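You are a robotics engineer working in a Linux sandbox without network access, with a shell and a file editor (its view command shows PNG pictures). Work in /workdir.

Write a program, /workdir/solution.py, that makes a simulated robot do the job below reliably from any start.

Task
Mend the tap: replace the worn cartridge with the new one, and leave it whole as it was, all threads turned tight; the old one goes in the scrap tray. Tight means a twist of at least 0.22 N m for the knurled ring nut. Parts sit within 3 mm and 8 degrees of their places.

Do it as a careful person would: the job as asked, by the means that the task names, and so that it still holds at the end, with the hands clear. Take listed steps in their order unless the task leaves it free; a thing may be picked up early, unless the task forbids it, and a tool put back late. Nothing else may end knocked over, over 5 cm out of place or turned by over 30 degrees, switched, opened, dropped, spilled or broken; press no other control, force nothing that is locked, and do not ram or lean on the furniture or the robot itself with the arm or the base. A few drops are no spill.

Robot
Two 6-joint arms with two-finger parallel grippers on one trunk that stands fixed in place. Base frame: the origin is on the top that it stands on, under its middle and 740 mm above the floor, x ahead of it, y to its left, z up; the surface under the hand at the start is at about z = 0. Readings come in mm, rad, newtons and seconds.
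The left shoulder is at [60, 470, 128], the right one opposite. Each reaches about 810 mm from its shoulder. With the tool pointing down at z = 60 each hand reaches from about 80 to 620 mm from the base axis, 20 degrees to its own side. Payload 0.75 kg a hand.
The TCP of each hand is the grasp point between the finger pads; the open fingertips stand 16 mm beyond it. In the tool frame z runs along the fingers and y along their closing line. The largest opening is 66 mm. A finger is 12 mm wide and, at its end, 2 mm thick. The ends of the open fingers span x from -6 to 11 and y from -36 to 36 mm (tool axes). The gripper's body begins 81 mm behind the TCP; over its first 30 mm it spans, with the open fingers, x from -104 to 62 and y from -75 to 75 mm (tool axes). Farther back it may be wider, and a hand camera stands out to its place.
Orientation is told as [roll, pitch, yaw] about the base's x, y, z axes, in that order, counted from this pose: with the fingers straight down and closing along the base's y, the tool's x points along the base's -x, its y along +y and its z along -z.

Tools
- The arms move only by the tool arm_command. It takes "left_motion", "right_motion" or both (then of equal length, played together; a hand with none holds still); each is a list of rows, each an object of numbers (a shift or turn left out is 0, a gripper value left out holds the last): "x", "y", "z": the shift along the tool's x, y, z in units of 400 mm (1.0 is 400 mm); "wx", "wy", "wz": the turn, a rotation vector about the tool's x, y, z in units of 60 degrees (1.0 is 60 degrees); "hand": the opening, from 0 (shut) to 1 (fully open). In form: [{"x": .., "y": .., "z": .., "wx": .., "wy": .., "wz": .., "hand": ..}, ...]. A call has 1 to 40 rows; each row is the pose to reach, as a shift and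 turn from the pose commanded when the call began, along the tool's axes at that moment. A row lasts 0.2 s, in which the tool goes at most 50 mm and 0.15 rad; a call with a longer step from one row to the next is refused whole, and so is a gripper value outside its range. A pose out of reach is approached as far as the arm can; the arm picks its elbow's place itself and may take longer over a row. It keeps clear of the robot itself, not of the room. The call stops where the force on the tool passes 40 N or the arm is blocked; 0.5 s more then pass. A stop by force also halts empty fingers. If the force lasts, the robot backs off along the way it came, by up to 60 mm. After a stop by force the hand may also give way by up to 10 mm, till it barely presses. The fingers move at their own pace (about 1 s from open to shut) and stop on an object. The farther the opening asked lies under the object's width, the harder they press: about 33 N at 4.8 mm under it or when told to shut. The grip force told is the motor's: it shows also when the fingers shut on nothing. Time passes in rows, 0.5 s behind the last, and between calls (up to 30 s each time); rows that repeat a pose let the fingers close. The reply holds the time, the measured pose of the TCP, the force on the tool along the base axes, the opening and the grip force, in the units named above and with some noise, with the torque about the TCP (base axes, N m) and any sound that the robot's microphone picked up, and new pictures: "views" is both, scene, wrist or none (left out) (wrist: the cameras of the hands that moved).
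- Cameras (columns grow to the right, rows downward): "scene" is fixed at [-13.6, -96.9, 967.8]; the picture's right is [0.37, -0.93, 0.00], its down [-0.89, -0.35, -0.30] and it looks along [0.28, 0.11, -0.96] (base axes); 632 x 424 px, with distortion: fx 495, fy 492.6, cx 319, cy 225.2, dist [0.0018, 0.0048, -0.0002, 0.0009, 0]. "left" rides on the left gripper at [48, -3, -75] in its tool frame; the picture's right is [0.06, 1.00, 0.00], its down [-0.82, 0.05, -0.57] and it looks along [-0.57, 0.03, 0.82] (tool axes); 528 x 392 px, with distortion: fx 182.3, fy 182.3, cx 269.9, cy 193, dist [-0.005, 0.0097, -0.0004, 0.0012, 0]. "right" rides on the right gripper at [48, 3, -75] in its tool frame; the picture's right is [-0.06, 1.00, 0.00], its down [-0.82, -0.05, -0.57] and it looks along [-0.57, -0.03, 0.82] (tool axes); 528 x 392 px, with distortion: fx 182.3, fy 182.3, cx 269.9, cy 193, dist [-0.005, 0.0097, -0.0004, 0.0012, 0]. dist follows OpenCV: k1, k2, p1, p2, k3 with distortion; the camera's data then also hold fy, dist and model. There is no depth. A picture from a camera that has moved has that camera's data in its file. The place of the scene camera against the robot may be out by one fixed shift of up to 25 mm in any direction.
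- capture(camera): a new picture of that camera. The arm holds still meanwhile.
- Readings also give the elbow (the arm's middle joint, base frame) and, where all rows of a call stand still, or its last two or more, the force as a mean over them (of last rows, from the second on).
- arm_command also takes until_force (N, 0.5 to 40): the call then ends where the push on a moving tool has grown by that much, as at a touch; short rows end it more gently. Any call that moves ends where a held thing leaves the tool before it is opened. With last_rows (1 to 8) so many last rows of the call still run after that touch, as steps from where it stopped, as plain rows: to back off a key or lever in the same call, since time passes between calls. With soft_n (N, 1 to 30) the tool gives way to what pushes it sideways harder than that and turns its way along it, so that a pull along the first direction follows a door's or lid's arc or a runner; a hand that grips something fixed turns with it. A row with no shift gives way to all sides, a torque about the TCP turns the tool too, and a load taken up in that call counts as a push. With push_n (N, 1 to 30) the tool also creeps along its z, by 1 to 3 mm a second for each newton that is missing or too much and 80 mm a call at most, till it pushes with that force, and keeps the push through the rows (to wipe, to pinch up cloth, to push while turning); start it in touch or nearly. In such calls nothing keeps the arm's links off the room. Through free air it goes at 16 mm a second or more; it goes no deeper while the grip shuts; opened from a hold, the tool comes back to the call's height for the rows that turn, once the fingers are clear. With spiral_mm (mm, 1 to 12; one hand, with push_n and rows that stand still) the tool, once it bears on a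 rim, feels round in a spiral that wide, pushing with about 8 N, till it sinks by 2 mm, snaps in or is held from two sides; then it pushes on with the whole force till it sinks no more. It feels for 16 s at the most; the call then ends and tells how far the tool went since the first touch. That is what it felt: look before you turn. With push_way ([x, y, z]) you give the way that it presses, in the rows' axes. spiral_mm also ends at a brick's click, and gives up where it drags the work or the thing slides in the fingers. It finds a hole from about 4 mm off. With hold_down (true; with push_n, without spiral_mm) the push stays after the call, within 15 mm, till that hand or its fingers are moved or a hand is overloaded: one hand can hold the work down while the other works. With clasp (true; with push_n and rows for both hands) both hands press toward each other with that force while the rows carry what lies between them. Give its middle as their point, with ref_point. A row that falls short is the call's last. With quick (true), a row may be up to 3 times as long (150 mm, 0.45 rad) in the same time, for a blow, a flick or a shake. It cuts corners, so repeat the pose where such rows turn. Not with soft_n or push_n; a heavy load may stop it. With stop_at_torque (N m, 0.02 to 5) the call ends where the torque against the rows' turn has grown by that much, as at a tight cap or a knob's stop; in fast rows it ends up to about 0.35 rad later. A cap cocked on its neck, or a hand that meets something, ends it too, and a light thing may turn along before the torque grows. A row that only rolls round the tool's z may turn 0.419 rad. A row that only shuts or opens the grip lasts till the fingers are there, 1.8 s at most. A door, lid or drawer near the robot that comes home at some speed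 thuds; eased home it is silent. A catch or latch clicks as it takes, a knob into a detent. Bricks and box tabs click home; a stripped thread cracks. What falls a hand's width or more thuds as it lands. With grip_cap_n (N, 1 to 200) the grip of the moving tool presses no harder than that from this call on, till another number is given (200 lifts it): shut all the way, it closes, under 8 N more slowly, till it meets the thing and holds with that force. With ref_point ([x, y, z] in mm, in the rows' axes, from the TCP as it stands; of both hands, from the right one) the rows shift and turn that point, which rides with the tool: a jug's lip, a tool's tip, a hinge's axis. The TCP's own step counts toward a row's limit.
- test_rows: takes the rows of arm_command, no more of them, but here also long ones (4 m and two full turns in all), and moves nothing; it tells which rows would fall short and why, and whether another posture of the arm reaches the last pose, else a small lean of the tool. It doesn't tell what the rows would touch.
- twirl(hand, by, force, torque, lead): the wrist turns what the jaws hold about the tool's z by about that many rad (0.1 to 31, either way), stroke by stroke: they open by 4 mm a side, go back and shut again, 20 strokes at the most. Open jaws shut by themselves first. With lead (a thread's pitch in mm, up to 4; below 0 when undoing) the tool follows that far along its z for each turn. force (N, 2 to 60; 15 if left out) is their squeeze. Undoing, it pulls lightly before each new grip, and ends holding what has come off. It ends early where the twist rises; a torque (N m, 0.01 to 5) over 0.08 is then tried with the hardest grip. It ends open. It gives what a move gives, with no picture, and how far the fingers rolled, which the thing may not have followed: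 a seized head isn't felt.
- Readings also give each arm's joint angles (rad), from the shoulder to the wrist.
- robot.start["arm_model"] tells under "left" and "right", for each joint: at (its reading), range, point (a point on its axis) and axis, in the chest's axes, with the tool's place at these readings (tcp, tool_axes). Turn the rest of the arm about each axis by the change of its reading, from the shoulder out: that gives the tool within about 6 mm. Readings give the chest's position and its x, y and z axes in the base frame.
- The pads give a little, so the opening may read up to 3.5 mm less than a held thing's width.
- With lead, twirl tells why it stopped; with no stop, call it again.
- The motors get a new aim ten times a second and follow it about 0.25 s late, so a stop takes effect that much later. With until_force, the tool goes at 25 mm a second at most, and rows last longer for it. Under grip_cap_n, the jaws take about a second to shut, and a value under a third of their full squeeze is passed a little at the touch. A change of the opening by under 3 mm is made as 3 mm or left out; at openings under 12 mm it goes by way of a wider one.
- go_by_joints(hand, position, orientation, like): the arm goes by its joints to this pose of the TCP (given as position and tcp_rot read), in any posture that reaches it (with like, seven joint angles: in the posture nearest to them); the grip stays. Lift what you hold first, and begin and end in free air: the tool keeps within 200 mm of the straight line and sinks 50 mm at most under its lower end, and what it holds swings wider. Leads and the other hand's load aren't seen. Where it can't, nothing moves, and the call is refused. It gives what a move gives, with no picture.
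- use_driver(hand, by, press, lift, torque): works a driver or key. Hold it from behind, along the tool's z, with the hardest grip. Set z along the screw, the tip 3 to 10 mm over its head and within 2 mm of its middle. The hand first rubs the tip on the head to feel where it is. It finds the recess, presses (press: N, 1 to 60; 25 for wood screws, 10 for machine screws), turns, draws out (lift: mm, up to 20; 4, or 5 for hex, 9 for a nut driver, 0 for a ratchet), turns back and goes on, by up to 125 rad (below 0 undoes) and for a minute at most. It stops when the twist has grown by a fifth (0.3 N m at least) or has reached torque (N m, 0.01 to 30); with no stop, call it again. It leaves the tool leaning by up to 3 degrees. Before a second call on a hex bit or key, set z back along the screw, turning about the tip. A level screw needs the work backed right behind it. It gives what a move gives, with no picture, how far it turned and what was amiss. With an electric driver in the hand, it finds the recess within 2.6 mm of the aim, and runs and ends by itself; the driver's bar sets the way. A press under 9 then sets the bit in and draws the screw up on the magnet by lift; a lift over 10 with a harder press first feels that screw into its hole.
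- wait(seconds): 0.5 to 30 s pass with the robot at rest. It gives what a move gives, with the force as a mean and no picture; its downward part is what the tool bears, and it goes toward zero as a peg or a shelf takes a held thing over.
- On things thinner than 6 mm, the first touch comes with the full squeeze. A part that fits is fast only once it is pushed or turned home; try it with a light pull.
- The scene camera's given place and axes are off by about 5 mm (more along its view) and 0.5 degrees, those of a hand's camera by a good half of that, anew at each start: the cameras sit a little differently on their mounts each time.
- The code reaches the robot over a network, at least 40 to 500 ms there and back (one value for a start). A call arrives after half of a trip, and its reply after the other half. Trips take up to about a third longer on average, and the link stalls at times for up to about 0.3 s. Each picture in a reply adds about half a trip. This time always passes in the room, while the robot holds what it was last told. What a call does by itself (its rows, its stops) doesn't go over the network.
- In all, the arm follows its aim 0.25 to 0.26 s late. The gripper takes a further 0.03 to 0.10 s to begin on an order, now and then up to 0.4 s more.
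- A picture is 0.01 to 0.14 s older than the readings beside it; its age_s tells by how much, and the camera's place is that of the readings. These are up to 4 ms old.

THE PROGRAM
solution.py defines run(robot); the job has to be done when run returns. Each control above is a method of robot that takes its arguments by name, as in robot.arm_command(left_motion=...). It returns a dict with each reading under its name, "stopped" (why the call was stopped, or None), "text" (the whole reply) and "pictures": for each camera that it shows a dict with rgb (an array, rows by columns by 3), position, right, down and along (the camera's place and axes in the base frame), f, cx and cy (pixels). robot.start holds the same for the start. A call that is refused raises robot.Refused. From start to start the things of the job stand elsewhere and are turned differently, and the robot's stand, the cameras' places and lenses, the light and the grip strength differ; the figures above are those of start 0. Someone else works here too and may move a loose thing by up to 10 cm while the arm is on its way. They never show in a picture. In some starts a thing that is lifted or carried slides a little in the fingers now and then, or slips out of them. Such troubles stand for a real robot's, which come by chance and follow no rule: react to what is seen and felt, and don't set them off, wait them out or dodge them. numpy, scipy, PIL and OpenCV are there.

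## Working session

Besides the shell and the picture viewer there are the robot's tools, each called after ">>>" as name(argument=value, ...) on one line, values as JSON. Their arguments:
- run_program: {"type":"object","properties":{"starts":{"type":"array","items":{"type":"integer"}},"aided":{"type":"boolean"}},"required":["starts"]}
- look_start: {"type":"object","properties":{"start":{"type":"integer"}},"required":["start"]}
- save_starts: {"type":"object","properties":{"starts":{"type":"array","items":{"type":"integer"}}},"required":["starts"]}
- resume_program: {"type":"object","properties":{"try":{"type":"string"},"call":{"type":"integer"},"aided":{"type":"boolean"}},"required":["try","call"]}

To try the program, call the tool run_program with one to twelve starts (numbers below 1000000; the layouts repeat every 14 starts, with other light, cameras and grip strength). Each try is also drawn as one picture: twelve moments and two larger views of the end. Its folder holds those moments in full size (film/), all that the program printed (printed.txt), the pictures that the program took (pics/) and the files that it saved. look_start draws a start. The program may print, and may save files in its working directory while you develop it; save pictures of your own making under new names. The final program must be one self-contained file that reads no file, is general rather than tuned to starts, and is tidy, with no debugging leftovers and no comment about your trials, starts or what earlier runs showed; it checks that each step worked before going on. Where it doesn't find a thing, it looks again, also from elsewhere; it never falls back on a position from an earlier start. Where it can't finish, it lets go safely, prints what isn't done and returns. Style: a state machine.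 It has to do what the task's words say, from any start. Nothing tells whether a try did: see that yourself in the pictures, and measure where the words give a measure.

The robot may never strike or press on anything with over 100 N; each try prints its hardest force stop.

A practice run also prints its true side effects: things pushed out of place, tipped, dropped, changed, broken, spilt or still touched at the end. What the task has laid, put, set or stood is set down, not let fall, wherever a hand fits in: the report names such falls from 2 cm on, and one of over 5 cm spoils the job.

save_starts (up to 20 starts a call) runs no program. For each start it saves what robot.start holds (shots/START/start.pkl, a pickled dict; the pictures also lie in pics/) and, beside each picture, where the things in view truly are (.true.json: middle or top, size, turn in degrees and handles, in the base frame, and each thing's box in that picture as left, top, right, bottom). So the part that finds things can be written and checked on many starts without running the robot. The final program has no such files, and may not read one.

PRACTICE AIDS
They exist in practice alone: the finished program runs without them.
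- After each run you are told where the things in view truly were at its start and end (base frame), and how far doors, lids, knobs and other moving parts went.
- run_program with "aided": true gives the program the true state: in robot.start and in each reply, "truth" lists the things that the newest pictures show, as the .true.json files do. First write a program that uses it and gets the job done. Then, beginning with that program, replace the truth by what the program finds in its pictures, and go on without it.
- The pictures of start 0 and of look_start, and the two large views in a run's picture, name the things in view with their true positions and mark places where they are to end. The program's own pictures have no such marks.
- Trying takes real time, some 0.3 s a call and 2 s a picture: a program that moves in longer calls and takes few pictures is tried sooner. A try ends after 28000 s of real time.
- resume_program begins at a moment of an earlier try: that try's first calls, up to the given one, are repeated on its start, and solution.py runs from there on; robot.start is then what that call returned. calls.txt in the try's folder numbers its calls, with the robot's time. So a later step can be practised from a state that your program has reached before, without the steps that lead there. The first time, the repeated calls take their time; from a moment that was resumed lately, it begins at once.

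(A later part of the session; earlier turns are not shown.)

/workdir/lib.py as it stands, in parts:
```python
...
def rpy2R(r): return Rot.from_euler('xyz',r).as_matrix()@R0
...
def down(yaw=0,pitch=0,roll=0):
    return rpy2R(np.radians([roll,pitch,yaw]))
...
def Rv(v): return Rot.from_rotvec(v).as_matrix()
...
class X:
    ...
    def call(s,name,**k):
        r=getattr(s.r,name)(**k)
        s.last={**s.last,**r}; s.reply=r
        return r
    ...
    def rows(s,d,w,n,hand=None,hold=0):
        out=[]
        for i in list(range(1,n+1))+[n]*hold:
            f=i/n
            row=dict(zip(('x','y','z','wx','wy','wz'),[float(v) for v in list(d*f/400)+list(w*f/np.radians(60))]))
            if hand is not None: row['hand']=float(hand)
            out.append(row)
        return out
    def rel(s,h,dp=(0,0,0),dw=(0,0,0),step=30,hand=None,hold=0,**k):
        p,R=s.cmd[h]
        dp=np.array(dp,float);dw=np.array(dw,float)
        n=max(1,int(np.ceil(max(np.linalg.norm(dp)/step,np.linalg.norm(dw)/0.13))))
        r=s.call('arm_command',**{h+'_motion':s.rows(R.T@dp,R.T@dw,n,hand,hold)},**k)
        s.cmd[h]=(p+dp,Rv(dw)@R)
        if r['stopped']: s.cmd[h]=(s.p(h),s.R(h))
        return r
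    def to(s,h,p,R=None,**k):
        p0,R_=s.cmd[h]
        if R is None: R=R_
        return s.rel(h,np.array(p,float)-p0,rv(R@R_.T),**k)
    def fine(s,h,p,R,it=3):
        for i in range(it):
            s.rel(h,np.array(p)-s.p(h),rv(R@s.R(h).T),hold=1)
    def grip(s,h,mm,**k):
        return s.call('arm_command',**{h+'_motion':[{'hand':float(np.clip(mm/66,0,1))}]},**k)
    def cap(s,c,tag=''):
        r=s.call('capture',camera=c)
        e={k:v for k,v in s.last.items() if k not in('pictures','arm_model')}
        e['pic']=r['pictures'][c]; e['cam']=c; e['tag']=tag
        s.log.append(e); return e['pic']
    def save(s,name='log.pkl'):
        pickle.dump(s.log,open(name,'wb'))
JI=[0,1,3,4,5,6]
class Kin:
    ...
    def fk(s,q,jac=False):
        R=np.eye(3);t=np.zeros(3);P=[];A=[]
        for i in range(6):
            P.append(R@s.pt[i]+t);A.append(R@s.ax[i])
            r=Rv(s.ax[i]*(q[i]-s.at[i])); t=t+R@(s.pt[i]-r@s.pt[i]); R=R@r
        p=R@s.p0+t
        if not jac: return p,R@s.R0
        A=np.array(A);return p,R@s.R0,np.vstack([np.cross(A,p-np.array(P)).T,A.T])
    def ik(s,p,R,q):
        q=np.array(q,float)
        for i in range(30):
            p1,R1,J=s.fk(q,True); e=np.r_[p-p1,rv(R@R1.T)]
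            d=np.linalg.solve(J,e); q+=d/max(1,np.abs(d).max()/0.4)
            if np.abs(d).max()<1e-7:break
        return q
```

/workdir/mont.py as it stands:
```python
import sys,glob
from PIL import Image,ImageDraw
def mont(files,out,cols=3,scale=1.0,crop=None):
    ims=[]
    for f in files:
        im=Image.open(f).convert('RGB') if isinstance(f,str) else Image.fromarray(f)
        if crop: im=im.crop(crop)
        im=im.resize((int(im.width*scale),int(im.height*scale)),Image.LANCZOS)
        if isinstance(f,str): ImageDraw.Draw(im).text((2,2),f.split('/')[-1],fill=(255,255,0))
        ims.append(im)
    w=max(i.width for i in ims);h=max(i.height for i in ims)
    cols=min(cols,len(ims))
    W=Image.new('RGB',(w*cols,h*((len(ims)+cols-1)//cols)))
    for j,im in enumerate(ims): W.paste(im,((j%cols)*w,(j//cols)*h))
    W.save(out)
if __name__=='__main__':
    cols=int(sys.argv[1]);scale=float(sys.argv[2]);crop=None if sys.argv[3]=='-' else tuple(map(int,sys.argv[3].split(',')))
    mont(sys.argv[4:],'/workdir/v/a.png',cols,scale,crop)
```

```bash
cd /workdir; cat > an1.py <<'EOF'
from lib import *
import sys
h,st,L=pickle.load(open(sys.argv[1],'rb'))
K=Kin(st,h);qp=None
for i,(tag,(p,R),e) in enumerate(L[:int(sys.argv[2])]):
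    qr=np.array(e[h+'_joint angles'])[JI]
    pm=np.array(e[h+'_position']);Rm=rpy2R(e[h+'_tcp_rot'])
    q=K.ik(pm,Rm,qr); qc=K.ik(p,R,qr)
    if qp is None: qp=q
    f=lambda v:' '.join('%4.0f'%a for a in v)
    print('%-4s'%tag,'fkerr %.1f'%np.linalg.norm(K.fk(qr)[0]-pm),'| e',' '.join('%4.1f'%a for a in pm-p),'| qc-q',f((qc-q)*1000),'| dq',f((q-qp)*1000),'| F',f(e[h+'_contact_force']))
    qp=q
EOF
python3 an1.py runs/004_start0/dyn.pkl 68; python3 an1.py runs/004_start4/dyn.pkl 14
```

```text
gbj  fkerr 0.7 | e  0.2  1.0 -2.5 | qc-q    2   -6    0   -1   -6   -4 | dq    0    0    0    0    0    0 | F    0   -1    4
wait fkerr 0.4 | e  0.2  1.3 -3.4 | qc-q    2   -6   -2   -1   -6   -1 | dq   -0    0    2    0   -1   -2 | F    1   -1    3
rand fkerr 0.5 | e  1.6  1.4 -3.8 | qc-q    2   -8   -0    6   -5    6 | dq  -45    1   80   86 -150   21 | F    1   -2    3
wait fkerr 0.4 | e  1.2  1.2 -4.4 | qc-q    2   -8   -3    4   -2    6 | dq    0   -0    2    2   -3   -0 | F    2   -1    4
rand fkerr 0.7 | e -0.3  2.5 -6.3 | qc-q    5   -3  -16   -8    0    0 | dq   67   31 -189 -196  264   61 | F   -3   10   -4
rand fkerr 0.3 | e  1.2 -0.1 -13.6 | qc-q    1  -29   -5    4    0   -5 | dq   28  -24  187   87 -108  -69 | F    4  -11    2
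rand fkerr 0.2 | e -0.1  2.3 -8.5 | qc-q    0   -2  -26    3   12    0 | dq    9   57 -189   30   79   21 | F   -3   11   -4
rand fkerr 0.8 | e -0.6 -0.8 -14.2 | qc-q   -2  -26  -10   -1    3   -7 | dq -138  -60  109   11  -24 -131 | F    5  -11    3
rand fkerr 0.3 | e  0.0  3.3 -5.0 | qc-q    1   -2  -13    5   -2    1 | dq   23   20    3   47  -55  125 | F   -2    4    0
wait fkerr 0.5 | e -0.3  2.9 -5.3 | qc-q    1   -3  -14    3   -1    1 | dq    0    1    0    2   -1    0 | F   -3    4    1
rand fkerr 0.3 | e -0.3 -0.7 -13.3 | qc-q   -0  -29   -1   -2   -4   -3 | dq   87  -18   51 -106  -34  -18 | F    4  -11    3
rand fkerr 0.2 | e -1.5  2.9 -5.9 | qc-q   -4   -0  -20    6    5   -4 | dq  -15   11    0   58   44  -48 | F   -3    9   -4
rand fkerr 0.6 | e -3.5  4.2 -8.5 | qc-q   -2   -1  -26   -3    0   -1 | dq  -40   27  -78   -5  -90   70 | F   -4    9   -2
rand fkerr 0.5 | e  1.1 -0.2 -14.5 | qc-q    2  -33    1    1   -6   -3 | dq   55  -79  162   24  -74  -43 | F    4  -12    2
rand fkerr 0.3 | e -2.0  0.8 -10.2 | qc-q    0   -3  -29   -9   17    3 | dq   -8   62 -230  -99  166   50 | F   -4   10   -5
wait fkerr 0.2 | e -0.8  0.6 -8.8 | qc-q   -0   -8  -16   -2    6   -0 | dq    1    6  -13   -7   11    3 | F   -3    8   -4
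rand fkerr 0.9 | e  2.1 -2.6 -13.1 | qc-q    0  -36    8    5   -5    5 | dq  -48  -89  220   87  -72   25 | F    3  -10    2
rand fkerr 0.3 | e -2.1  1.6 -7.0 | qc-q   -2   -2  -21   -3    6   -1 | dq  -20   94 -204  -15  101  -57 | F   -5    9   -5
rand fkerr 0.4 | e  0.3 -3.1 -14.6 | qc-q   -5  -35    3    5   -4    2 | dq  -15  -70  102   57  -70    9 | F    5  -12    3
rand fkerr 0.5 | e  0.1  0.9 -8.5 | qc-q    1   -4  -24   -0   11   -1 | dq   14  288 -463  -20  337 -122 | F   -4   10   -6
rand fkerr 0.6 | e  0.7 -3.7 -11.5 | qc-q   -4  -41   22    4  -18   -2 | dq  -38 -270  502   28 -363   98 | F    5  -10    3
wait fkerr 0.5 | e -0.2 -2.8 -12.5 | qc-q   -4  -35   10    2   -9   -2 | dq    0   -6   12    2   -9   -0 | F    5  -10    2
rand fkerr 0.4 | e  0.2  1.5 -6.4 | qc-q    5   -8  -10   -7    1    9 | dq  154   42  -74 -178   99  111 | F   -3    9   -3
rand fkerr 0.3 | e -1.5 -2.2 -13.5 | qc-q   -7  -32    1    5   -0   -1 | dq  -14  -23  126   88  -98   29 | F    3  -11    3
rand fkerr 0.7 | e -2.5 -1.3 -12.7 | qc-q   -9  -29   -2    6   -2   -6 | dq   -9  -81  105    5 -106    1 | F    2  -11    2
rand fkerr 0.7 | e  1.3  1.0 -8.1 | qc-q    5   -7  -17   -5   10   -2 | dq    7   57 -234  -39  115 -119 | F   -2    8   -4
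rand fkerr 0.4 | e -0.5 -0.4 -7.9 | qc-q   -4  -11  -10    6    5   -6 | dq  -41   24  -24   -0   75  -23 | F   -2    7   -2
wait fkerr 0.8 | e -0.5 -0.4 -7.7 | qc-q   -4  -11   -9    6    5   -6 | dq   -0    0   -1   -0    1   -0 | F   -3    5   -3
rand fkerr 0.4 | e  0.4 -1.4 -14.3 | qc-q   -2  -35    3    3   -6    5 | dq  -50  -29  139   61  -67   32 | F    5  -11    1
rand fkerr 0.3 | e  2.6  1.7 -15.6 | qc-q    3  -24  -16    8    1   -3 | dq   34   -5  -77   73    3  -38 | F   -1    2   -5
rand fkerr 0.6 | e -1.3  1.1 -4.1 | qc-q   -1   -2  -10   -3    3    4 | dq   84   39   41 -132  -28  131 | F   -0    1    1
rand fkerr 0.8 | e -2.7  0.9 -7.5 | qc-q   -6   -6  -16    4    2   -4 | dq -110   26 -158   56   33 -164 | F   -4   10   -4
rand fkerr 0.8 | e  2.0 -1.9 -14.3 | qc-q    1  -38    9    3   -7    3 | dq  -71  -24  153   74  -33   15 | F    6  -11    2
wait fkerr 0.3 | e  1.7 -1.5 -14.5 | qc-q    2  -37    6    1   -6    4 | dq   -1   -1    3    2   -1   -1 | F    5   -8    1
rand fkerr 0.6 | e  0.7  1.7 -9.9 | qc-q    5  -13  -13   -6   -1    1 | dq  123   -7 -121 -129   78  129 | F   -2    7   -5
rand fkerr 0.5 | e  0.4 -1.1 -6.0 | qc-q   -1  -15    2    1   -3   -4 | dq  -78    1   -0   88  117 -197 | F   -0    1    0
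rand fkerr 0.7 | e  0.2 -1.4 -12.0 | qc-q    1  -32    6   -3  -12    3 | dq   89  -76  163  -42 -211  211 | F    3  -10    3
rand fkerr 0.4 | e -0.5  2.7 -7.3 | qc-q    2    0  -24   -3   10   -0 | dq    4  116 -154  -78   68   20 | F   -3   11   -4
home fkerr 0.9 | e -0.5 -1.1 -14.0 | qc-q   -3  -27   -6    4    1   -4 | dq  -33  -18   53   74    0 -129 | F    4  -11    2
ax0  fkerr 0.5 | e -0.6 -0.1 -13.9 | qc-q   -1  -23  -12   -0    4    1 | dq   -5   -2    3    4   -1   -7 | F    2   -4   -0
ax0  fkerr 0.7 | e -1.4  0.3 -13.8 | qc-q   -3  -21  -15   -0    4    1 | dq   -2   -0    0   -0    0   -4 | F    1   -5    0
ax0  fkerr 0.3 | e -0.5  1.1 -13.7 | qc-q   -0  -18  -19    0    8    2 | dq   -5   -1    1   -0   -2   -3 | F    1   -3   -2
ax0  fkerr 0.4 | e -1.2  1.3 -13.4 | qc-q   -2  -17  -20    0    6    2 | dq   -2    1   -3    0    3   -4 | F   -1    3   -5
ax0  fkerr 0.4 | e -1.5  0.2 -9.8 | qc-q   -3  -15  -11    0    2    1 | dq   -2   -0  -12   -0    5   -2 | F   -3    7   -4
ax0  fkerr 0.3 | e -1.5  0.6 -7.9 | qc-q   -3  -12   -9    1   -1    1 | dq   -3   -1   -5   -0    4   -3 | F   -3    6   -4
ax0  fkerr 0.3 | e -1.3  0.3 -6.6 | qc-q   -3  -10   -7    1   -0    1 | dq   -3    0   -5   -1    1   -3 | F   -4    9   -4
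ax0  fkerr 0.8 | e -1.5  0.9 -6.4 | qc-q   -3   -8  -10    2    0    1 | dq   -3   -0   -0   -0    1   -3 | F   -3    6   -2
ax0  fkerr 0.6 | e -1.7  1.3 -6.2 | qc-q   -3   -6  -12    2    0    1 | dq   -3    0   -1   -0    1   -3 | F   -2    4    0
ax0  fkerr 0.4 | e -1.5 -0.1 -6.4 | qc-q   -4  -11   -5    2   -2   -0 | dq   -2    7  -10   -0    3   -2 | F   -3   10   -4
ax0  fkerr 0.4 | e -1.9  0.5 -6.2 | qc-q   -4   -8   -8    2   -1   -0 | dq   -3   -1    0   -0    0   -3 | F   -4    8   -3
ax0  fkerr 0.6 | e -1.9  0.3 -7.4 | qc-q   -4  -11   -9    1   -0   -0 | dq   -3    4   -3    0    0   -3 | F   -5   10   -3
ax0  fkerr 0.8 | e -1.8  0.7 -7.3 | qc-q   -4   -9  -10    2    0    0 | dq   -4    1   -2   -0    1   -4 | F   -3    5   -2
ax0  fkerr 0.5 | e -1.8  0.5 -6.7 | qc-q   -3   -7  -11   -0    2   -0 | dq   -4    0   -3    2   -1   -3 | F   -4    9   -4
ax0  fkerr 0.3 | e -0.1  0.5 -6.6 | qc-q    0  -10   -7   -0    1    3 | dq   -0    0   -1   -0    0   -0 | F   -2    3   -0
ax0  fkerr 0.3 | e  1.4  0.5 -6.6 | qc-q    3  -12   -4   -0   -0    6 | dq    0    0    0    0    0    0 | F   -2    3   -2
ax0  fkerr 0.4 | e  1.5 -0.1 -6.5 | qc-q    3  -15    0    1   -2    4 | dq    4    0   -1   -1    1    5 | F   -1    4   -1
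ax0  fkerr 0.2 | e  1.4  0.0 -7.5 | qc-q    3  -16   -0    0   -3    5 | dq    3   -0    4    0   -1    3 | F    2   -6    4
ax0  fkerr 0.4 | e  2.1  0.5 -8.9 | qc-q    5  -18   -3    0   -2    7 | dq    1   -1    6    0   -2    1 | F    3   -6    3
ax0  fkerr 0.8 | e  2.0  0.6 -10.3 | qc-q    4  -20   -4    0   -2    6 | dq    3    0    4   -0   -0    3 | F    4   -7    3
ax0  fkerr 0.5 | e  1.8 -0.3 -10.5 | qc-q    3  -23   -0    0   -3    5 | dq    4    1   -1    0   -0    4 | F    3   -6    3
ax0  fkerr 0.7 | e  1.6 -0.1 -12.0 | qc-q    3  -25   -2    1   -3    6 | dq    3    0    5   -0   -1    2 | F    5  -10    3
ax0  fkerr 0.8 | e  2.3  0.4 -12.7 | qc-q    4  -25   -4    1   -2    6 | dq    2   -2    5   -1   -2    3 | F    5  -10    4
ax0  fkerr 0.5 | e  1.3 -0.3 -13.9 | qc-q    2  -28   -4    1   -1    4 | dq    6    1    3    0   -2    6 | F    3   -7    2
ax0  fkerr 0.3 | e  1.9 -0.4 -14.8 | qc-q    4  -31   -3   -0   -1    6 | dq    1    1    2    1   -1    1 | F    4  -12    3
ax0  fkerr 0.6 | e  2.7 -0.2 -14.6 | qc-q    6  -31   -2   -1   -2    8 | dq    1   -2    2    0   -0    1 | F    5  -11    2
ax0  fkerr 0.8 | e  2.8 -0.3 -14.8 | qc-q    5  -32   -2    1   -2    7 | dq    4   -1    3   -2   -1    4 | F    4  -13    3
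ax0  fkerr 0.7 | e  2.0 -1.2 -14.5 | qc-q    3  -34    2    1   -4    5 | dq    5    0   -1    0    1    5 | F    3  -12    2
home fkerr 0.7 | e  1.9 -1.1 -14.4 | qc-q    3  -33    2    1   -4    5 | dq    0   -0    0    0    0    0 | F    4  -10    2
gbj  fkerr 0.2 | e -2.5 -3.6 -6.5 | qc-q   -3    1  -24    1    3   -1 | dq    0    0    0    0    0    0 | F   -4   -9   -3
wait fkerr 0.7 | e -1.9 -2.7 -6.8 | qc-q   -2   -2  -19    1    2   -2 | dq   -1    4   -5    0    1    1 | F   -3   -8   -2
rand fkerr 0.5 | e -1.0 -2.2 -5.5 | qc-q   -2   -3  -15    3    4   -3 | dq  -32   56   -7   15   60 -114 | F   -4   -8   -2
wait fkerr 0.4 | e -1.1 -2.1 -5.5 | qc-q   -2   -4  -13    3    1   -1 | dq    0    2   -2   -0    3   -2 | F   -3   -6   -3
rand fkerr 0.1 | e  0.3  0.9 -17.0 | qc-q    1  -32   -7   -2   -2   -1 | dq   37  -74   -2  -81 -108   50 | F    2    4   -2
rand fkerr 0.5 | e  2.7 -0.4 -8.4 | qc-q    3  -19    1    6   -4    5 | dq   34   -1   99   90  -88  140 | F    2    7    3
rand fkerr 0.3 | e  0.4  4.4 -13.0 | qc-q   -3  -33    3    2    7   -3 | dq  -16  -59   18    7   89  -29 | F    3   10    2
rand fkerr 0.6 | e -2.4 -2.1 -7.4 | qc-q   -4   -0  -24    3    6   -5 | dq  -72  193 -312   14  121  -66 | F   -4  -10   -4
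rand fkerr 0.8 | e -0.1 -0.1 -14.6 | qc-q   -0  -30   -4    0   -4   -5 | dq   -6  -42  156   25  -44 -115 | F    6   12    3
wait fkerr 0.4 | e -0.3 -0.5 -14.3 | qc-q   -0  -26   -8    0   -2   -5 | dq    0   -3    4   -0   -3   -0 | F    5   10    2
rand fkerr 0.4 | e  0.7 -0.2 -14.0 | qc-q    3  -26   -7   -3    1    3 | dq   78  -63   90  -91  -95  181 | F    1    3   -2
rand fkerr 0.4 | e  1.8 -0.9 -11.2 | qc-q    1  -24   -0    7   -6   -4 | dq  -28  -11   49   92  -56   -0 | F    4   10    3
rand fkerr 0.9 | e -2.8 -0.7 -7.7 | qc-q   -4   -5  -19   -4   10   -9 | dq  -35    1  -54 -103  141 -140 | F   -3   -9   -3
rand fkerr 0.4 | e  1.1 -2.9 -5.9 | qc-q    4   -3  -16    1    4    6 | dq   81   22  -16   26   18  174 | F   -2   -7   -2
```

```bash
cd /workdir; cat > solution.py <<'EOF'
import sys,os
sys.path.insert(0,'/workdir')
from lib import *
def tr(x):
    for t in x.last.get('truth',[]):
        if 'centre' in t and 'leaf' not in t['name'] and 'tray' not in t['name']: print('    ',t['name'],t['centre'],t['size'],t['yaw'],t['tilt'],t['foot_top_z'])
def run(robot):
    x=X(robot)
    h='left'
    x.to('right',[300,-400,300],down(0))
    R=down(-90,1.2,-0.4)
    A=np.array([210,55,0.])
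    z=np.array([0,0,1.])
    x.to(h,A+190*z,R); x.fine(h,A+190*z,R); x.st(h)
    x.to(h,x.cmd[h][0]-45*z,step=10); x.fine(h,A+143*z,R); x.st(h,'pre'); x.cap(h)
    x.grip(h,0); x.st(h,'grip'); x.cap(h)
    for i in range(8):
        x.rel(h,5*z,step=2.5); x.st(h,'pull')
    x.rel(h,30*z); x.cap(h); tr(x); x.cap('scene');tr(x)
    B=np.array([300,220,0.])
    x.to(h,B+200*z); x.to(h,B+60*z); x.fine(h,B+45*z,R); x.cap(h);tr(x)
    x.rel(h,-50*z,step=3,until_force=6); x.st(h,'down'); print(x.reply['text']); x.cap(h);tr(x)
    x.grip(h,66); x.cap(h);tr(x); x.rel(h,60*z); x.cap(h);tr(x)
    x.rel(h,120*z)
    x.to(h,A+190*z,R); x.fine(h,A+160*z,R); x.st(h); x.cap(h);tr(x)
    x.to(h,x.cmd[h][0]-50*z,step=8); x.fine(h,A+108*z,R); x.st(h,'pre'); x.cap(h)
    x.grip(h,0); x.st(h,'grip'); x.cap(h)
    for i in range(8):
        x.rel(h,5*z,step=2.5); x.st(h,'pull')
    x.cap(h);tr(x); x.cap('scene')
    x.save()
EOF
```

```text
(no output)
```

>>> run_program(starts=[0], aided=true)

```text
start 0: the program ran to its end; ended at 56 s after 58 calls; force stops 0; side effects: mixer dome is still touched; picture: runs/005_start0/film.png
truly, at the start (base frame, mm): new cartridge middle [325.0, 1.0, 31.0], turned 120.0 degrees; chrome shroud middle [215.0, 50.0, 99.0], turned -90.0 degrees; tap lever middle [215.0, 18.0, 137.0], turned -90.0 degrees; scrap tray top [212.0, -259.0, 4.0], turned -172.0 degrees; scrap tray middle [212.0, -259.0, 15.0], turned -172.0 degrees; mixer tap leaflet middle [569.0, -110.0, 133.0], turned -110.0 degrees
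truly, at the end (base frame, mm): new cartridge middle [325.0, 1.0, 31.0], turned 120.0 degrees; knurled ring nut middle [215.0, 50.0, 100.0], turned -90.0 degrees; chrome shroud middle [214.0, 50.0, 127.0], turned -90.0 degrees; tap lever middle [300.0, 173.0, 13.0], turned -91.0 degrees; worn cartridge middle [215.0, 50.0, 109.0], turned -90.0 degrees; scrap tray top [212.0, -259.0, 4.0], turned -172.0 degrees; scrap tray middle [212.0, -259.0, 15.0], turned -172.0 degrees; mixer tap leaflet middle [569.0, -110.0, 133.0], turned -110.0 degrees
0, 62.0]
     chrome shroud [215.0, 50.0, 99.0] [57.0, 57.0, 42.0] -90.0 0 [78.0, 120.0]
     tap lever [300.0, 173.0, 13.0] [105.0, 42.0, 25.0] -91.0 0 [0.0, 25.0]
     duct tape [660.0, 480.0, 24.0] [115.0, 115.0, 48.0] -90.0 0 [0.0, 48.0]
 left t 41.9 p [209.1  54.1 154.2] rpy [ -0.69   1.6  -89.9 ] F [2.7, -11.0, -0.1] T [0.03, 0.05, -0.01] gap 66.0 0.1 stop None
     new cartridge [325.0, 1.0, 31.0] [35.0, 35.0, 62.0] 120.0 0 [0.0, 62.0]
     knurled ring nut [215.0, 50.0, 100.0] [50.0, 50.0, 28.0] -90.0 0 [86.0, 114.0]
     chrome shroud [215.0, 50.0, 99.0] [57.0, 57.0, 42.0] -90.0 0 [78.0, 120.0]
     tap lever [300.0, 173.0, 13.0] [105.0, 42.0, 25.0] -91.0 0 [0.0, 25.0]
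     worn cartridge [215.0, 50.0, 109.0] [35.0, 35.0, 62.0] -90.0 0 [78.0, 140.0]
pre left t 46.8 p [210.3  56.  105.9] rpy [ -0.57   1.38 -90.01] F [-1.8, 3.8, -0.2] T [-0.11, 0.03, 0.01] gap 66.0 0.0 stop None
grip left t 48.4 p [214.1  57.2 106. ] rpy [ -0.29   1.49 -89.67] F [-0.6, 4.8, 0.0] T [-0.23, 0.05, -0.06] gap 54.6 33.0 stop None
pull left t 49.4 p [214.1  57.3 106.1] rpy [ -0.29   1.66 -89.73] F [-1.1, 5.6, -9.0] T [-0.25, 0.01, -0.05] gap 54.6 33.0 stop None
pull left t 50.4 p [212.9  57.9 109.9] rpy [ -0.52   2.18 -89.38] F [-0.3, 2.9, -4.1] T [-0.23, -0.07, -0.02] gap 54.6 32.4 stop None
pull left t 51.4 p [212.9  57.6 112.4] rpy [ -0.52   2.41 -89.5 ] F [0.6, 3.1, -5.1] T [-0.2, -0.07, -0.01] gap 54.6 32.9 stop None
pull left t 52.3 p [212.7  57.9 114.8] rpy [ -0.57   2.64 -89.5 ] F [1.1, -1.3, -6.1] T [-0.26, -0.05, 0.02] gap 54.6 32.3 stop None
pull left t 53.3 p [212.7  57.5 119.9] rpy [ -0.57   2.81 -89.5 ] F [-0.7, -1.3, -4.9] T [-0.21, -0.13, -0.02] gap 54.6 32.6 stop None
pull left t 54.2 p [212.8  57.4 122.9] rpy [ -0.69   3.04 -89.5 ] F [1.6, -1.9, -6.5] T [-0.22, -0.02, -0.03] gap 54.6 32.7 stop None
pull left t 55.2 p [212.7  56.8 130.1] rpy [ -0.57   2.81 -89.5 ] F [0.6, -0.8, -5.2] T [-0.2, -0.16, -0.05] gap 54.6 33.4 stop None
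pull left t 56.2 p [212.4  57.  133.7] rpy [ -0.69   2.98 -89.5 ] F [2.3, -1.8, -6.0] T [-0.21, -0.12, -0.01] gap 54.6 32.5 stop None
     new cartridge [325.0, 1.0, 31.0] [35.0, 35.0, 62.0] 120.0 0 [0.0, 62.0]
     knurled ring nut [215.0, 50.0, 100.0] [50.0, 50.0, 28.0] -90.0 0 [86.0, 114.0]
     chrome shroud [214.0, 50.0, 127.0] [57.0, 57.0, 42.0] -90.0 1 [105.0, 148.0]
     tap lever [300.0, 173.0, 13.0] [105.0, 42.0, 25.0] -91.0 0 [0.0, 25.0]
     worn cartridge [215.0, 50.0, 109.0] [35.0, 35.0, 62.0] -90.0 0 [78.0, 140.0]
```

```bash
cd /workdir; grep -v -e 'new cart' -e duct runs/005_start0/printed.txt | head -52 | cut -c1-170; python3 mont.py 4 1.5 110,0,420,290 $(ls runs/005_start0/pics/*_left.png | tail -n +2)
```

```text
 left t 8.4 p [209.4  54.8 189.7] rpy [ -0.4    1.32 -90.3 ] F [-1.0, 3.9, 1.0] T [0.04, 0.08, 0.0] gap 66.0 0.2 stop None
pre left t 12.8 p [209.4  55.6 140.1] rpy [ -0.52   1.6  -90.01] F [0.8, -2.2, -1.5] T [-0.23, -0.04, 0.04] gap 66.0 0.0 stop None
grip left t 14.6 p [214.1  57.3 140.4] rpy [ -0.29   1.6  -89.78] F [1.6, 1.4, 0.2] T [-0.27, 0.01, -0.06] gap 40.0 32.8 stop None
pull left t 15.6 p [214.1  58.9 140.9] rpy [ -0.4    2.12 -89.32] F [1.2, 1.8, -2.6] T [-0.2, -0.02, 0.05] gap 39.1 30.1 stop None
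pull left t 16.6 p [214.   60.9 142.1] rpy [ -0.69   2.58 -89.78] F [-0.4, 6.4, -15.9] T [-0.13, -0.1, -0.04] gap 38.4 27.5 stop None
pull left t 18.0 p [214.2  63.3 144.9] rpy [ -0.97   3.38 -89.67] F [-2.4, 10.6, -16.2] T [-0.18, 0.07, 0.06] gap 36.9 30.2 stop None
pull left t 19.0 p [214.2  63.5 151.1] rpy [ -0.92   3.61 -89.73] F [-1.4, 10.2, -8.1] T [-0.13, -0.03, 0.01] gap 36.9 29.8 stop None
pull left t 20.0 p [214.   63.2 155.4] rpy [ -0.92   3.78 -89.73] F [-2.5, 11.8, -8.5] T [-0.06, 0.03, 0.0] gap 36.9 29.8 stop None
pull left t 20.9 p [212.8  60.2 161.1] rpy [ -0.8    3.21 -89.78] F [1.8, -0.7, -5.0] T [0.15, -0.07, 0.0] gap 36.6 28.8 stop None
pull left t 21.9 p [211.4  56.9 168.8] rpy [ -0.8    2.58 -90.07] F [-0.4, 0.5, -5.5] T [-0.17, -0.16, 0.0] gap 36.6 29.1 stop None
pull left t 22.8 p [211.2  57.5 171.6] rpy [ -0.86   2.81 -90.13] F [1.2, -1.5, -5.9] T [-0.2, -0.12, 0.01] gap 36.6 29.2 stop None
     knurled ring nut [215.0, 50.0, 100.0] [50.0, 50.0, 28.0] -90.0 0 [86.0, 114.0]
     chrome shroud [215.0, 50.0, 99.0] [57.0, 57.0, 42.0] -90.0 0 [78.0, 120.0]
     tap lever [211.0, 10.0, 189.0] [105.0, 42.0, 25.0] -90.0 6 [171.0, 207.0]
     worn cartridge [215.0, 50.0, 109.0] [35.0, 35.0, 62.0] -90.0 0 [78.0, 140.0]
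     knurled ring nut [215.0, 50.0, 100.0] [50.0, 50.0, 28.0] -90.0 0 [86.0, 114.0]
     chrome shroud [215.0, 50.0, 99.0] [57.0, 57.0, 42.0] -90.0 0 [78.0, 120.0]
     tap lever [211.0, 10.0, 189.0] [105.0, 42.0, 25.0] -90.0 6 [172.0, 207.0]
     worn cartridge [215.0, 50.0, 109.0] [35.0, 35.0, 62.0] -90.0 0 [78.0, 140.0]
     chrome shroud [215.0, 50.0, 99.0] [57.0, 57.0, 42.0] -90.0 0 [78.0, 120.0]
     tap lever [298.0, 176.0, 29.0] [105.0, 42.0, 25.0] -91.0 5 [11.0, 46.0]
down left t 33.1 p [299.8 219.2  21.9] rpy [ -0.29   0.97 -90.47] F [-1.6, 2.1, -0.9] T [-0.17, -0.19, -0.04] gap 36.6 28.5 stop stopped in row 11 (left hand): the force 
t: 33.1
left_position: [299.8, 219.2, 21.9]
left_tcp_rot: [-0.005, 0.017, -1.579]
left_contact_force: [-1.6, 2.1, -0.9]
left_wrist_torque: [-0.17, -0.19, -0.04]
left_finger_gap: 36.6
left_finger_force: 28.5
left_joint angles: [0.813, 0.197, 0.0, 2.054, -0.01, 0.906, -0.759]
left_elbow: [141.0, 385.2, 411.1]
right_position: [301.7, -398.3, 300.2]
right_tcp_rot: [0.012, 0.002, -0.002]
right_contact_force: [2.8, 1.4, 3.2]
right_wrist_torque: [-0.04, 0.23, -0.04]
right_finger_gap: 66.0
right_finger_force: 0.0
right_joint angles: [0.278, -0.328, 0.0, 1.667, 0.012, 1.801, 0.283]
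right_elbow: [20.9, -480.8, 431.2]
left joints allow a turn about the tool's z of: [2.269, -3.665]
chest position: [-0.1, 0.0, 128.0]
chest axes: [[1.0, 0.0, 0.0], [0.0, 1.0, 0.0], [0.0, 0.0, 1.0]]
stopped in row 11 (left hand): the force on the tool changed by as much as was asked; the commanded pose now lies on the row's line, as far along as the tool got
     chrome shroud [215.0, 50.0, 99.0] [57.0, 57.0, 42.0] -90.0 0 [78.0, 120.0]
     tap lever [300.0, 172.0, 13.0] [105.0, 42.0, 25.0] -91.0 0 [0.0, 25.0]
     chrome shroud [215.0, 50.0, 99.0] [57.0, 57.0, 42.0] -90.0 0 [78.0, 120.0]
     tap lever [300.0, 173.0, 13.0] [105.0, 42.0, 25.0] -91.0 0 [0.0, 25.0]
     chrome shroud [215.0, 50.0, 99.0] [57.0, 57.0, 42.0] -90.0 0 [78.0, 120.0]
     tap lever [300.0, 173.0, 13.0] [105.0, 42.0, 25.0] -91.0 0 [0.0, 25.0]
 left t 41.9 p [209.1  54.1 154.2] rpy [ -0.69   1.6  -89.9 ] F [2.7, -11.0, -0.1] T [0.03, 0.05, -0.01] gap 66.0 0.1 stop None
     knurled ring nut [215.0, 50.0, 100.0] [50.0, 50.0, 28.0] -90.0 0 [86.0, 114.0]
     chrome shroud [215.0, 50.0, 99.0] [57.0, 57.0, 42.0] -90.0 0 [78.0, 120.0]
```

View /workdir/v/a.png

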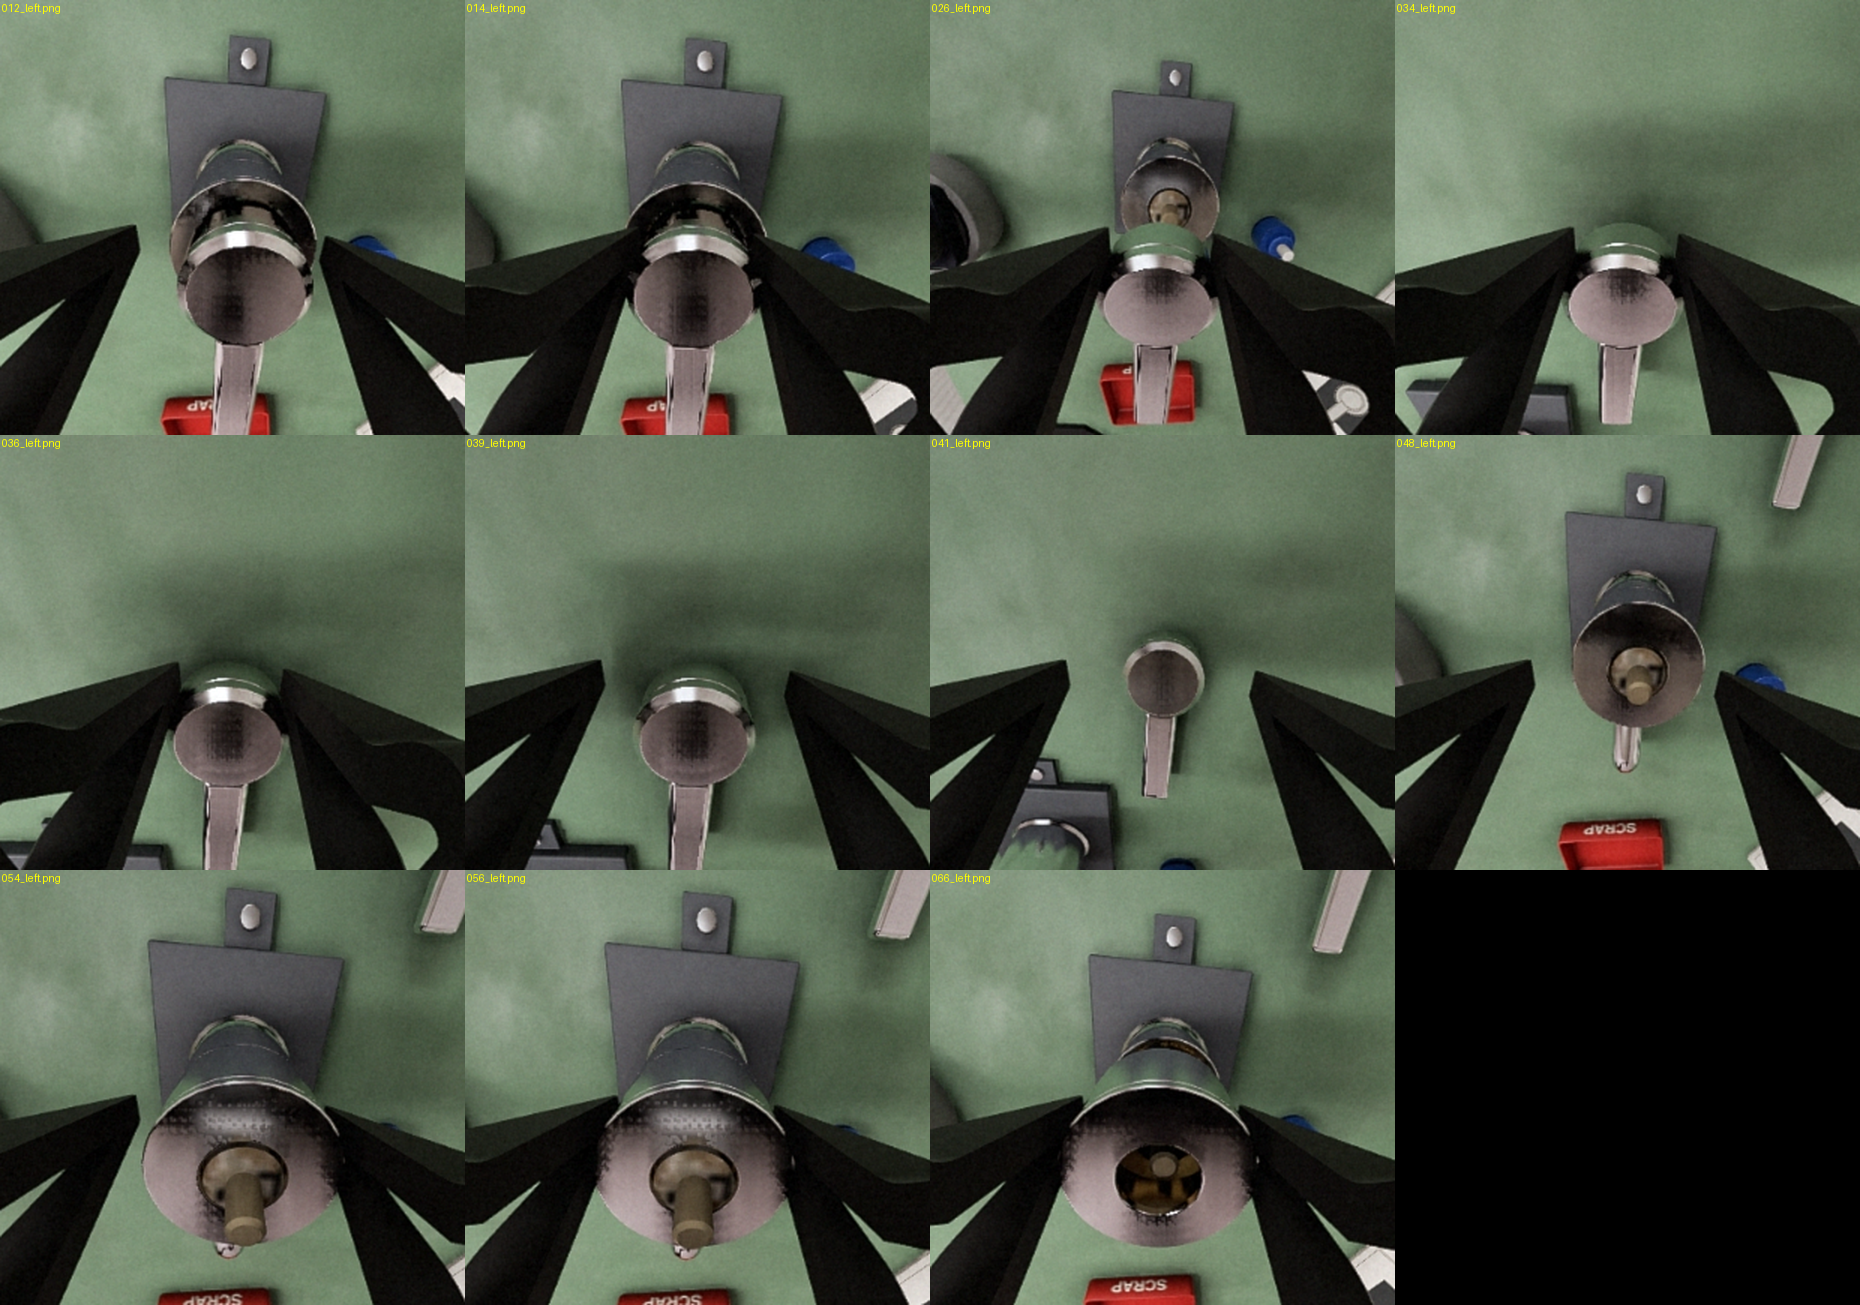

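```bash
cd /workdir; cat >> lib.py <<'EOF'
def tr(x,*names):
    for t in x.last.get('truth',[]):
        if 'centre' in t and any(n in t['name'] for n in names): print('    ',t['name'],t['centre'],t['yaw'],t['tilt'],t['foot_top_z'])
def txt(x):
    print('   >>',' | '.join(l for l in x.reply['text'].split('\n') if not l.startswith(('left','right','chest','t:'))),{k:v for k,v in x.reply.items() if not k.startswith(('left','right','chest','t','pictures','stopped'))})
EOF
cat > solution.py <<'EOF'
import sys,os
sys.path.insert(0,'/workdir')
from lib import *
def run(robot):
    x=X(robot)
    h='left'
    R=down(-90,1.2,-0.4)
    A=np.array([213.5,55,0.])
    z=np.array([0,0,1.])
    x.rel(h,50*z,step=10); x.cap(h);tr(x,'shroud')
    B=np.array([190,220,0.])
    x.to(h,B+200*z); x.to(h,B+70*z); x.fine(h,B+55*z,R); x.cap(h);tr(x,'shroud')
    x.rel(h,-50*z,step=3,until_force=6); x.st(h,'down');tr(x,'shroud')
    x.grip(h,66); x.rel(h,60*z); x.cap(h);tr(x,'shroud')
    x.rel(h,120*z)
    x.to(h,A+190*z,R); x.fine(h,A+160*z,R); x.st(h); x.cap(h)
    x.to(h,x.cmd[h][0]-50*z,step=8); x.fine(h,A+106*z,R); x.st(h,'pre'); x.cap(h)
    for i in range(6):
        x.call('twirl',hand=h,by=-3.14,force=30,lead=-2); x.st(h,'tw'); txt(x); x.cap(h); tr(x,'nut')
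        if x.last[h+'_finger_force']>5: break
    x.save()
EOF
```

```text
(no output)
```

>>> resume_program(try="runs/005_start0", call=56, aided=true)

```text
start 0: the program ran to its end; ended at 196 s after 29 calls; force stops 0; side effects: mixer body is still touched; mixer nut is still touched; picture: runs/006_start0/film.png
truly, at the start (base frame, mm): new cartridge middle [325.0, 1.0, 31.0], turned 120.0 degrees; chrome shroud middle [215.0, 50.0, 99.0], turned -90.0 degrees; tap lever middle [215.0, 18.0, 137.0], turned -90.0 degrees; scrap tray top [212.0, -259.0, 4.0], turned -172.0 degrees; scrap tray middle [212.0, -259.0, 15.0], turned -172.0 degrees; mixer tap leaflet middle [569.0, -110.0, 133.0], turned -110.0 degrees
truly, at the end (base frame, mm): new cartridge middle [325.0, 1.0, 31.0], turned 120.0 degrees; knurled ring nut middle [215.0, 50.0, 102.0], turned 74.0 degrees; chrome shroud middle [192.0, 210.0, 21.0], turned -91.0 degrees; tap lever middle [300.0, 173.0, 13.0], turned -91.0 degrees; worn cartridge middle [215.0, 50.0, 109.0], turned -90.0 degrees; scrap tray top [212.0, -259.0, 4.0], turned -172.0 degrees; scrap tray middle [212.0, -259.0, 15.0], turned -172.0 degrees; mixer tap leaflet middle [569.0, -110.0, 133.0], turned -110.0 degrees
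     chrome shroud [213.0, 51.0, 178.0] -89.0 1 [156.0, 199.0]
     chrome shroud [191.0, 213.0, 46.0] -91.0 0 [25.0, 67.0]
down left t 67.0 p [190.9 218.   28.1] rpy [ -0.63   0.92 -90.41] F [2.1, -2.5, -1.0] T [-0.28, -0.2, 0.0] gap 54.6 32.6 stop stopped in row 12 (left hand): the force on the tool changed by as much as was asked; the commanded pose now lies on the row's line, as far along as the tool got
     chrome shroud [192.0, 210.0, 21.0] -91.0 0 [0.0, 42.0]
     chrome shroud [192.0, 210.0, 21.0] -91.0 0 [0.0, 42.0]
 left t 75.0 p [213.2  55.5 154.9] rpy [ -0.52   1.72 -90.13] F [0.8, -0.6, -2.3] T [-0.22, -0.08, 0.01] gap 65.4 0.0 stop None
pre left t 80.0 p [212.6  55.9 103.2] rpy [ -0.52   1.6  -89.9 ] F [-3.0, 7.3, -1.6] T [-0.22, -0.06, 0.05] gap 65.4 0.0 stop None
tw left t 110.2 p [214.6  49.7 103.2] rpy [ -0.92   2.12 -91.62] F [-1.3, 3.5, -1.5] T [-0.16, -0.04, -0.01] gap 65.7 0.0 stop None
   >> fingers rolled: -3.142 | strokes: 3 {'fingers rolled': -3.142, 'strokes': 3}
     knurled ring nut [215.0, 50.0, 100.0] 87.0 0 [86.0, 114.0]
tw left t 152.0 p [214.7  47.8 100.6] rpy [ -0.23   1.89 -92.88] F [-2.0, 5.5, -1.7] T [-0.23, -0.03, -0.04] gap 65.7 0.2 stop None
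   >> fingers rolled: -3.142 | strokes: 3 {'fingers rolled': -3.142, 'strokes': 3}
     knurled ring nut [215.0, 50.0, 101.0] -94.0 0 [87.0, 115.0]
tw left t 196.3 p [213.4  49.9  93.6] rpy [ 2.18  0.17 -2.98] F [-0.8, 0.1, 3.3] T [-0.28, -0.05, 0.03] gap 52.1 32.9 stop the grip shut on nothing
   >> fingers rolled: -2.967 | strokes: 2 | stopped: the grip shut on nothing {'fingers rolled': -2.967, 'strokes': 2}
     knurled ring nut [215.0, 50.0, 102.0] 74.0 0 [88.0, 116.0]
```

```bash
cd /workdir; ls runs/006_start0/pics; tail -32 runs/006_start0/calls.txt | tr '\n' ';'; python3 mont.py 4 1.5 110,0,420,290 $(ls runs/006_start0/pics/*_left.png | tail -n 8)
```

```text
069_left.json
069_left.png
076_left.json
076_left.png
081_left.json
081_left.png
088_left.json
088_left.png
094_left.json
094_left.png
097_left.json
097_left.png
100_left.json
100_left.png
103_left.json
103_left.png
54 54.2 s arm_command;55 55.2 s arm_command;56 56.2 s arm_command;57 57.7 s arm_command;58 57.8 s capture;59 59.6 s arm_command;60 61.1 s arm_command;61 62.1 s arm_command;62 63.1 s arm_command;63 64.0 s arm_command;64 64.1 s capture;65 67.0 s arm_command;66 68.0 s arm_command;67 68.9 s arm_command;68 69.0 s capture;69 70.4 s arm_command;70 72.2 s arm_command;71 73.1 s arm_command;72 74.1 s arm_command;73 75.0 s arm_command;74 75.1 s capture;75 77.1 s arm_command;76 78.0 s arm_command;77 79.0 s arm_command;78 80.0 s arm_command;79 80.0 s capture;80 110.2 s twirl;81 110.2 s capture;82 152.0 s twirl;83 152.1 s capture;84 196.3 s twirl;85 196.4 s capture;
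```

View /workdir/v/a.png

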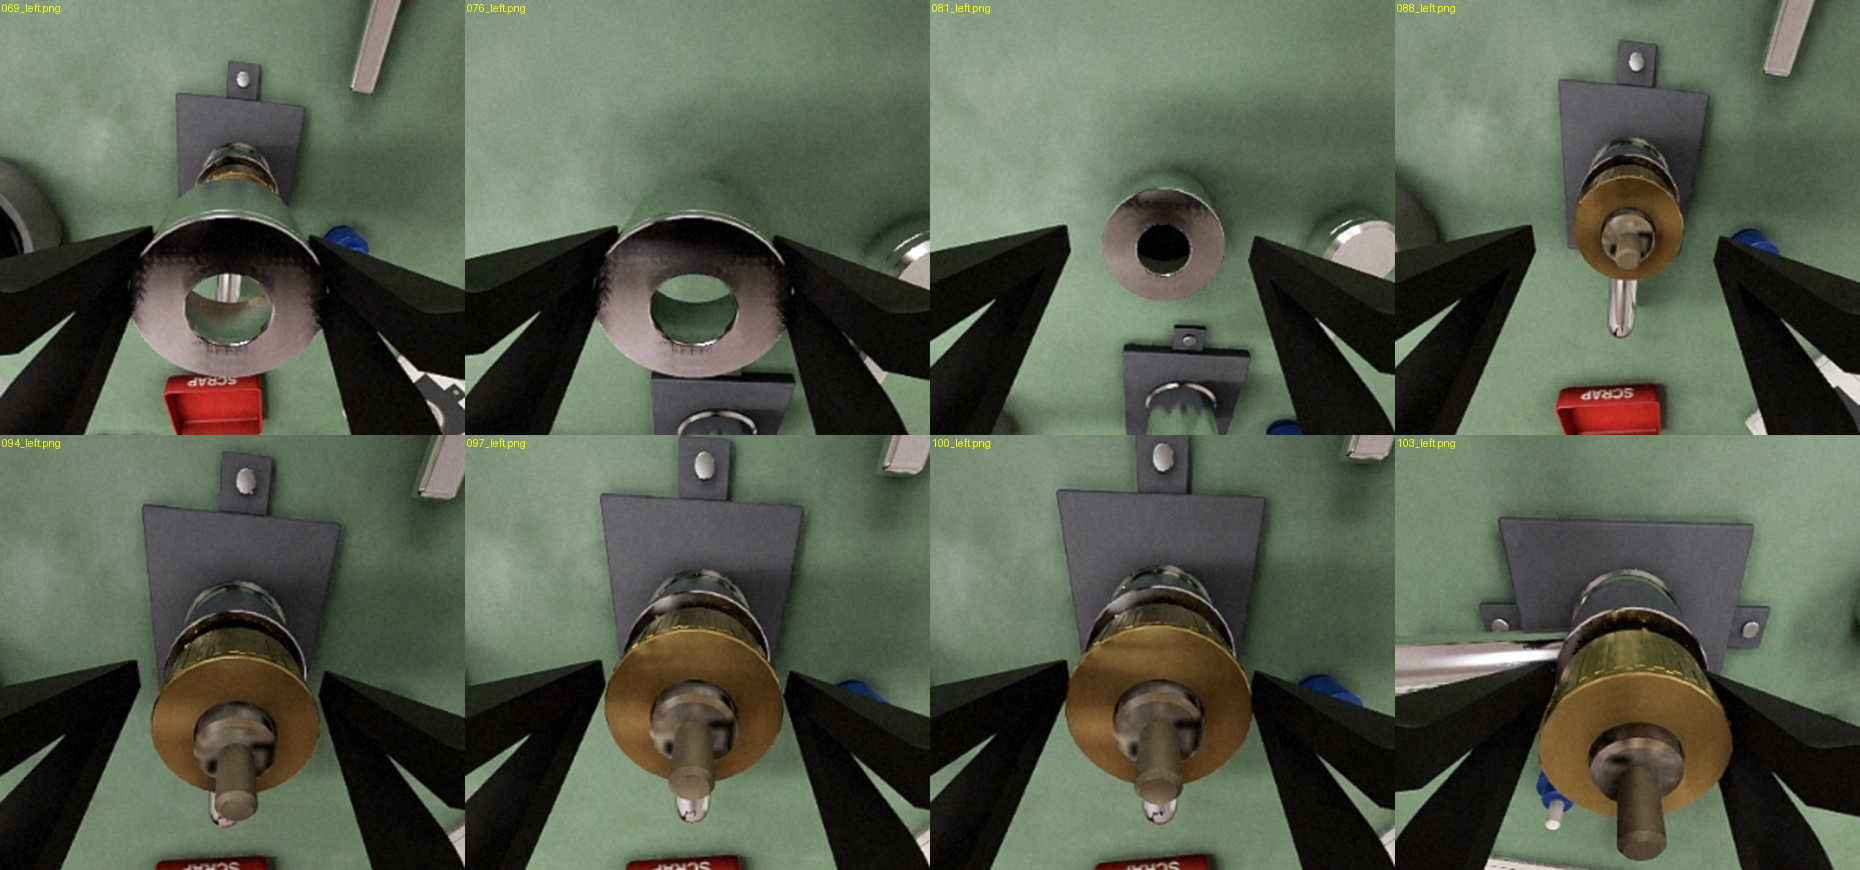

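```bash
cd /workdir; cat >> lib.py <<'EOF'
def roll(x,h,a,step=0.4,dz=0,**k):
    p,R=x.cmd[h]; n=max(1,int(np.ceil(abs(a)/step)))
    r=x.call('arm_command',**{h+'_motion':x.rows(np.array([0,0,dz*1.]),np.array([0,0,a*1.]),n)},**k)
    x.cmd[h]=(p+R[:,2]*dz,R@Rv([0,0,a]))
    if r['stopped']: x.cmd[h]=(x.p(h),x.R(h))
EOF
cat > solution.py <<'EOF'
import sys,os
sys.path.insert(0,'/workdir')
from lib import *
def run(robot):
    x=X(robot)
    h='left'
    R=down(-90,1.2,-0.4)
    A=np.array([214,51,0.])
    z=np.array([0,0,1.])
    x.fine(h,A+109*z,R)
    x.grip(h,0); x.st(h,'grip')
    for i in range(6):
        roll(x,h,-0.04); x.st(h,'brk'); 
    x.cap(h);tr(x,'nut')
    x.grip(h,66); roll(x,h,0.24+1.57)
    for i in range(12):
        x.fine(h,A+(109+i*.75)*z,R@Rv([0,0,1.57]),2); x.st(h,'pre')
        x.grip(h,0); x.st(h,'grip')
        roll(x,h,-3.14,dz=-0.75); x.st(h,'turn'); z0=x.p(h)[2]
        x.rel(h,10*z,step=5); x.st(h,'lift'); x.cap(h);tr(x,'nut')
        if x.p(h)[2]-z0>5: break
        x.rel(h,-10*z,step=5)
        x.grip(h,66); roll(x,h,3.14)
    x.save()
EOF
```

```text
(no output)
```

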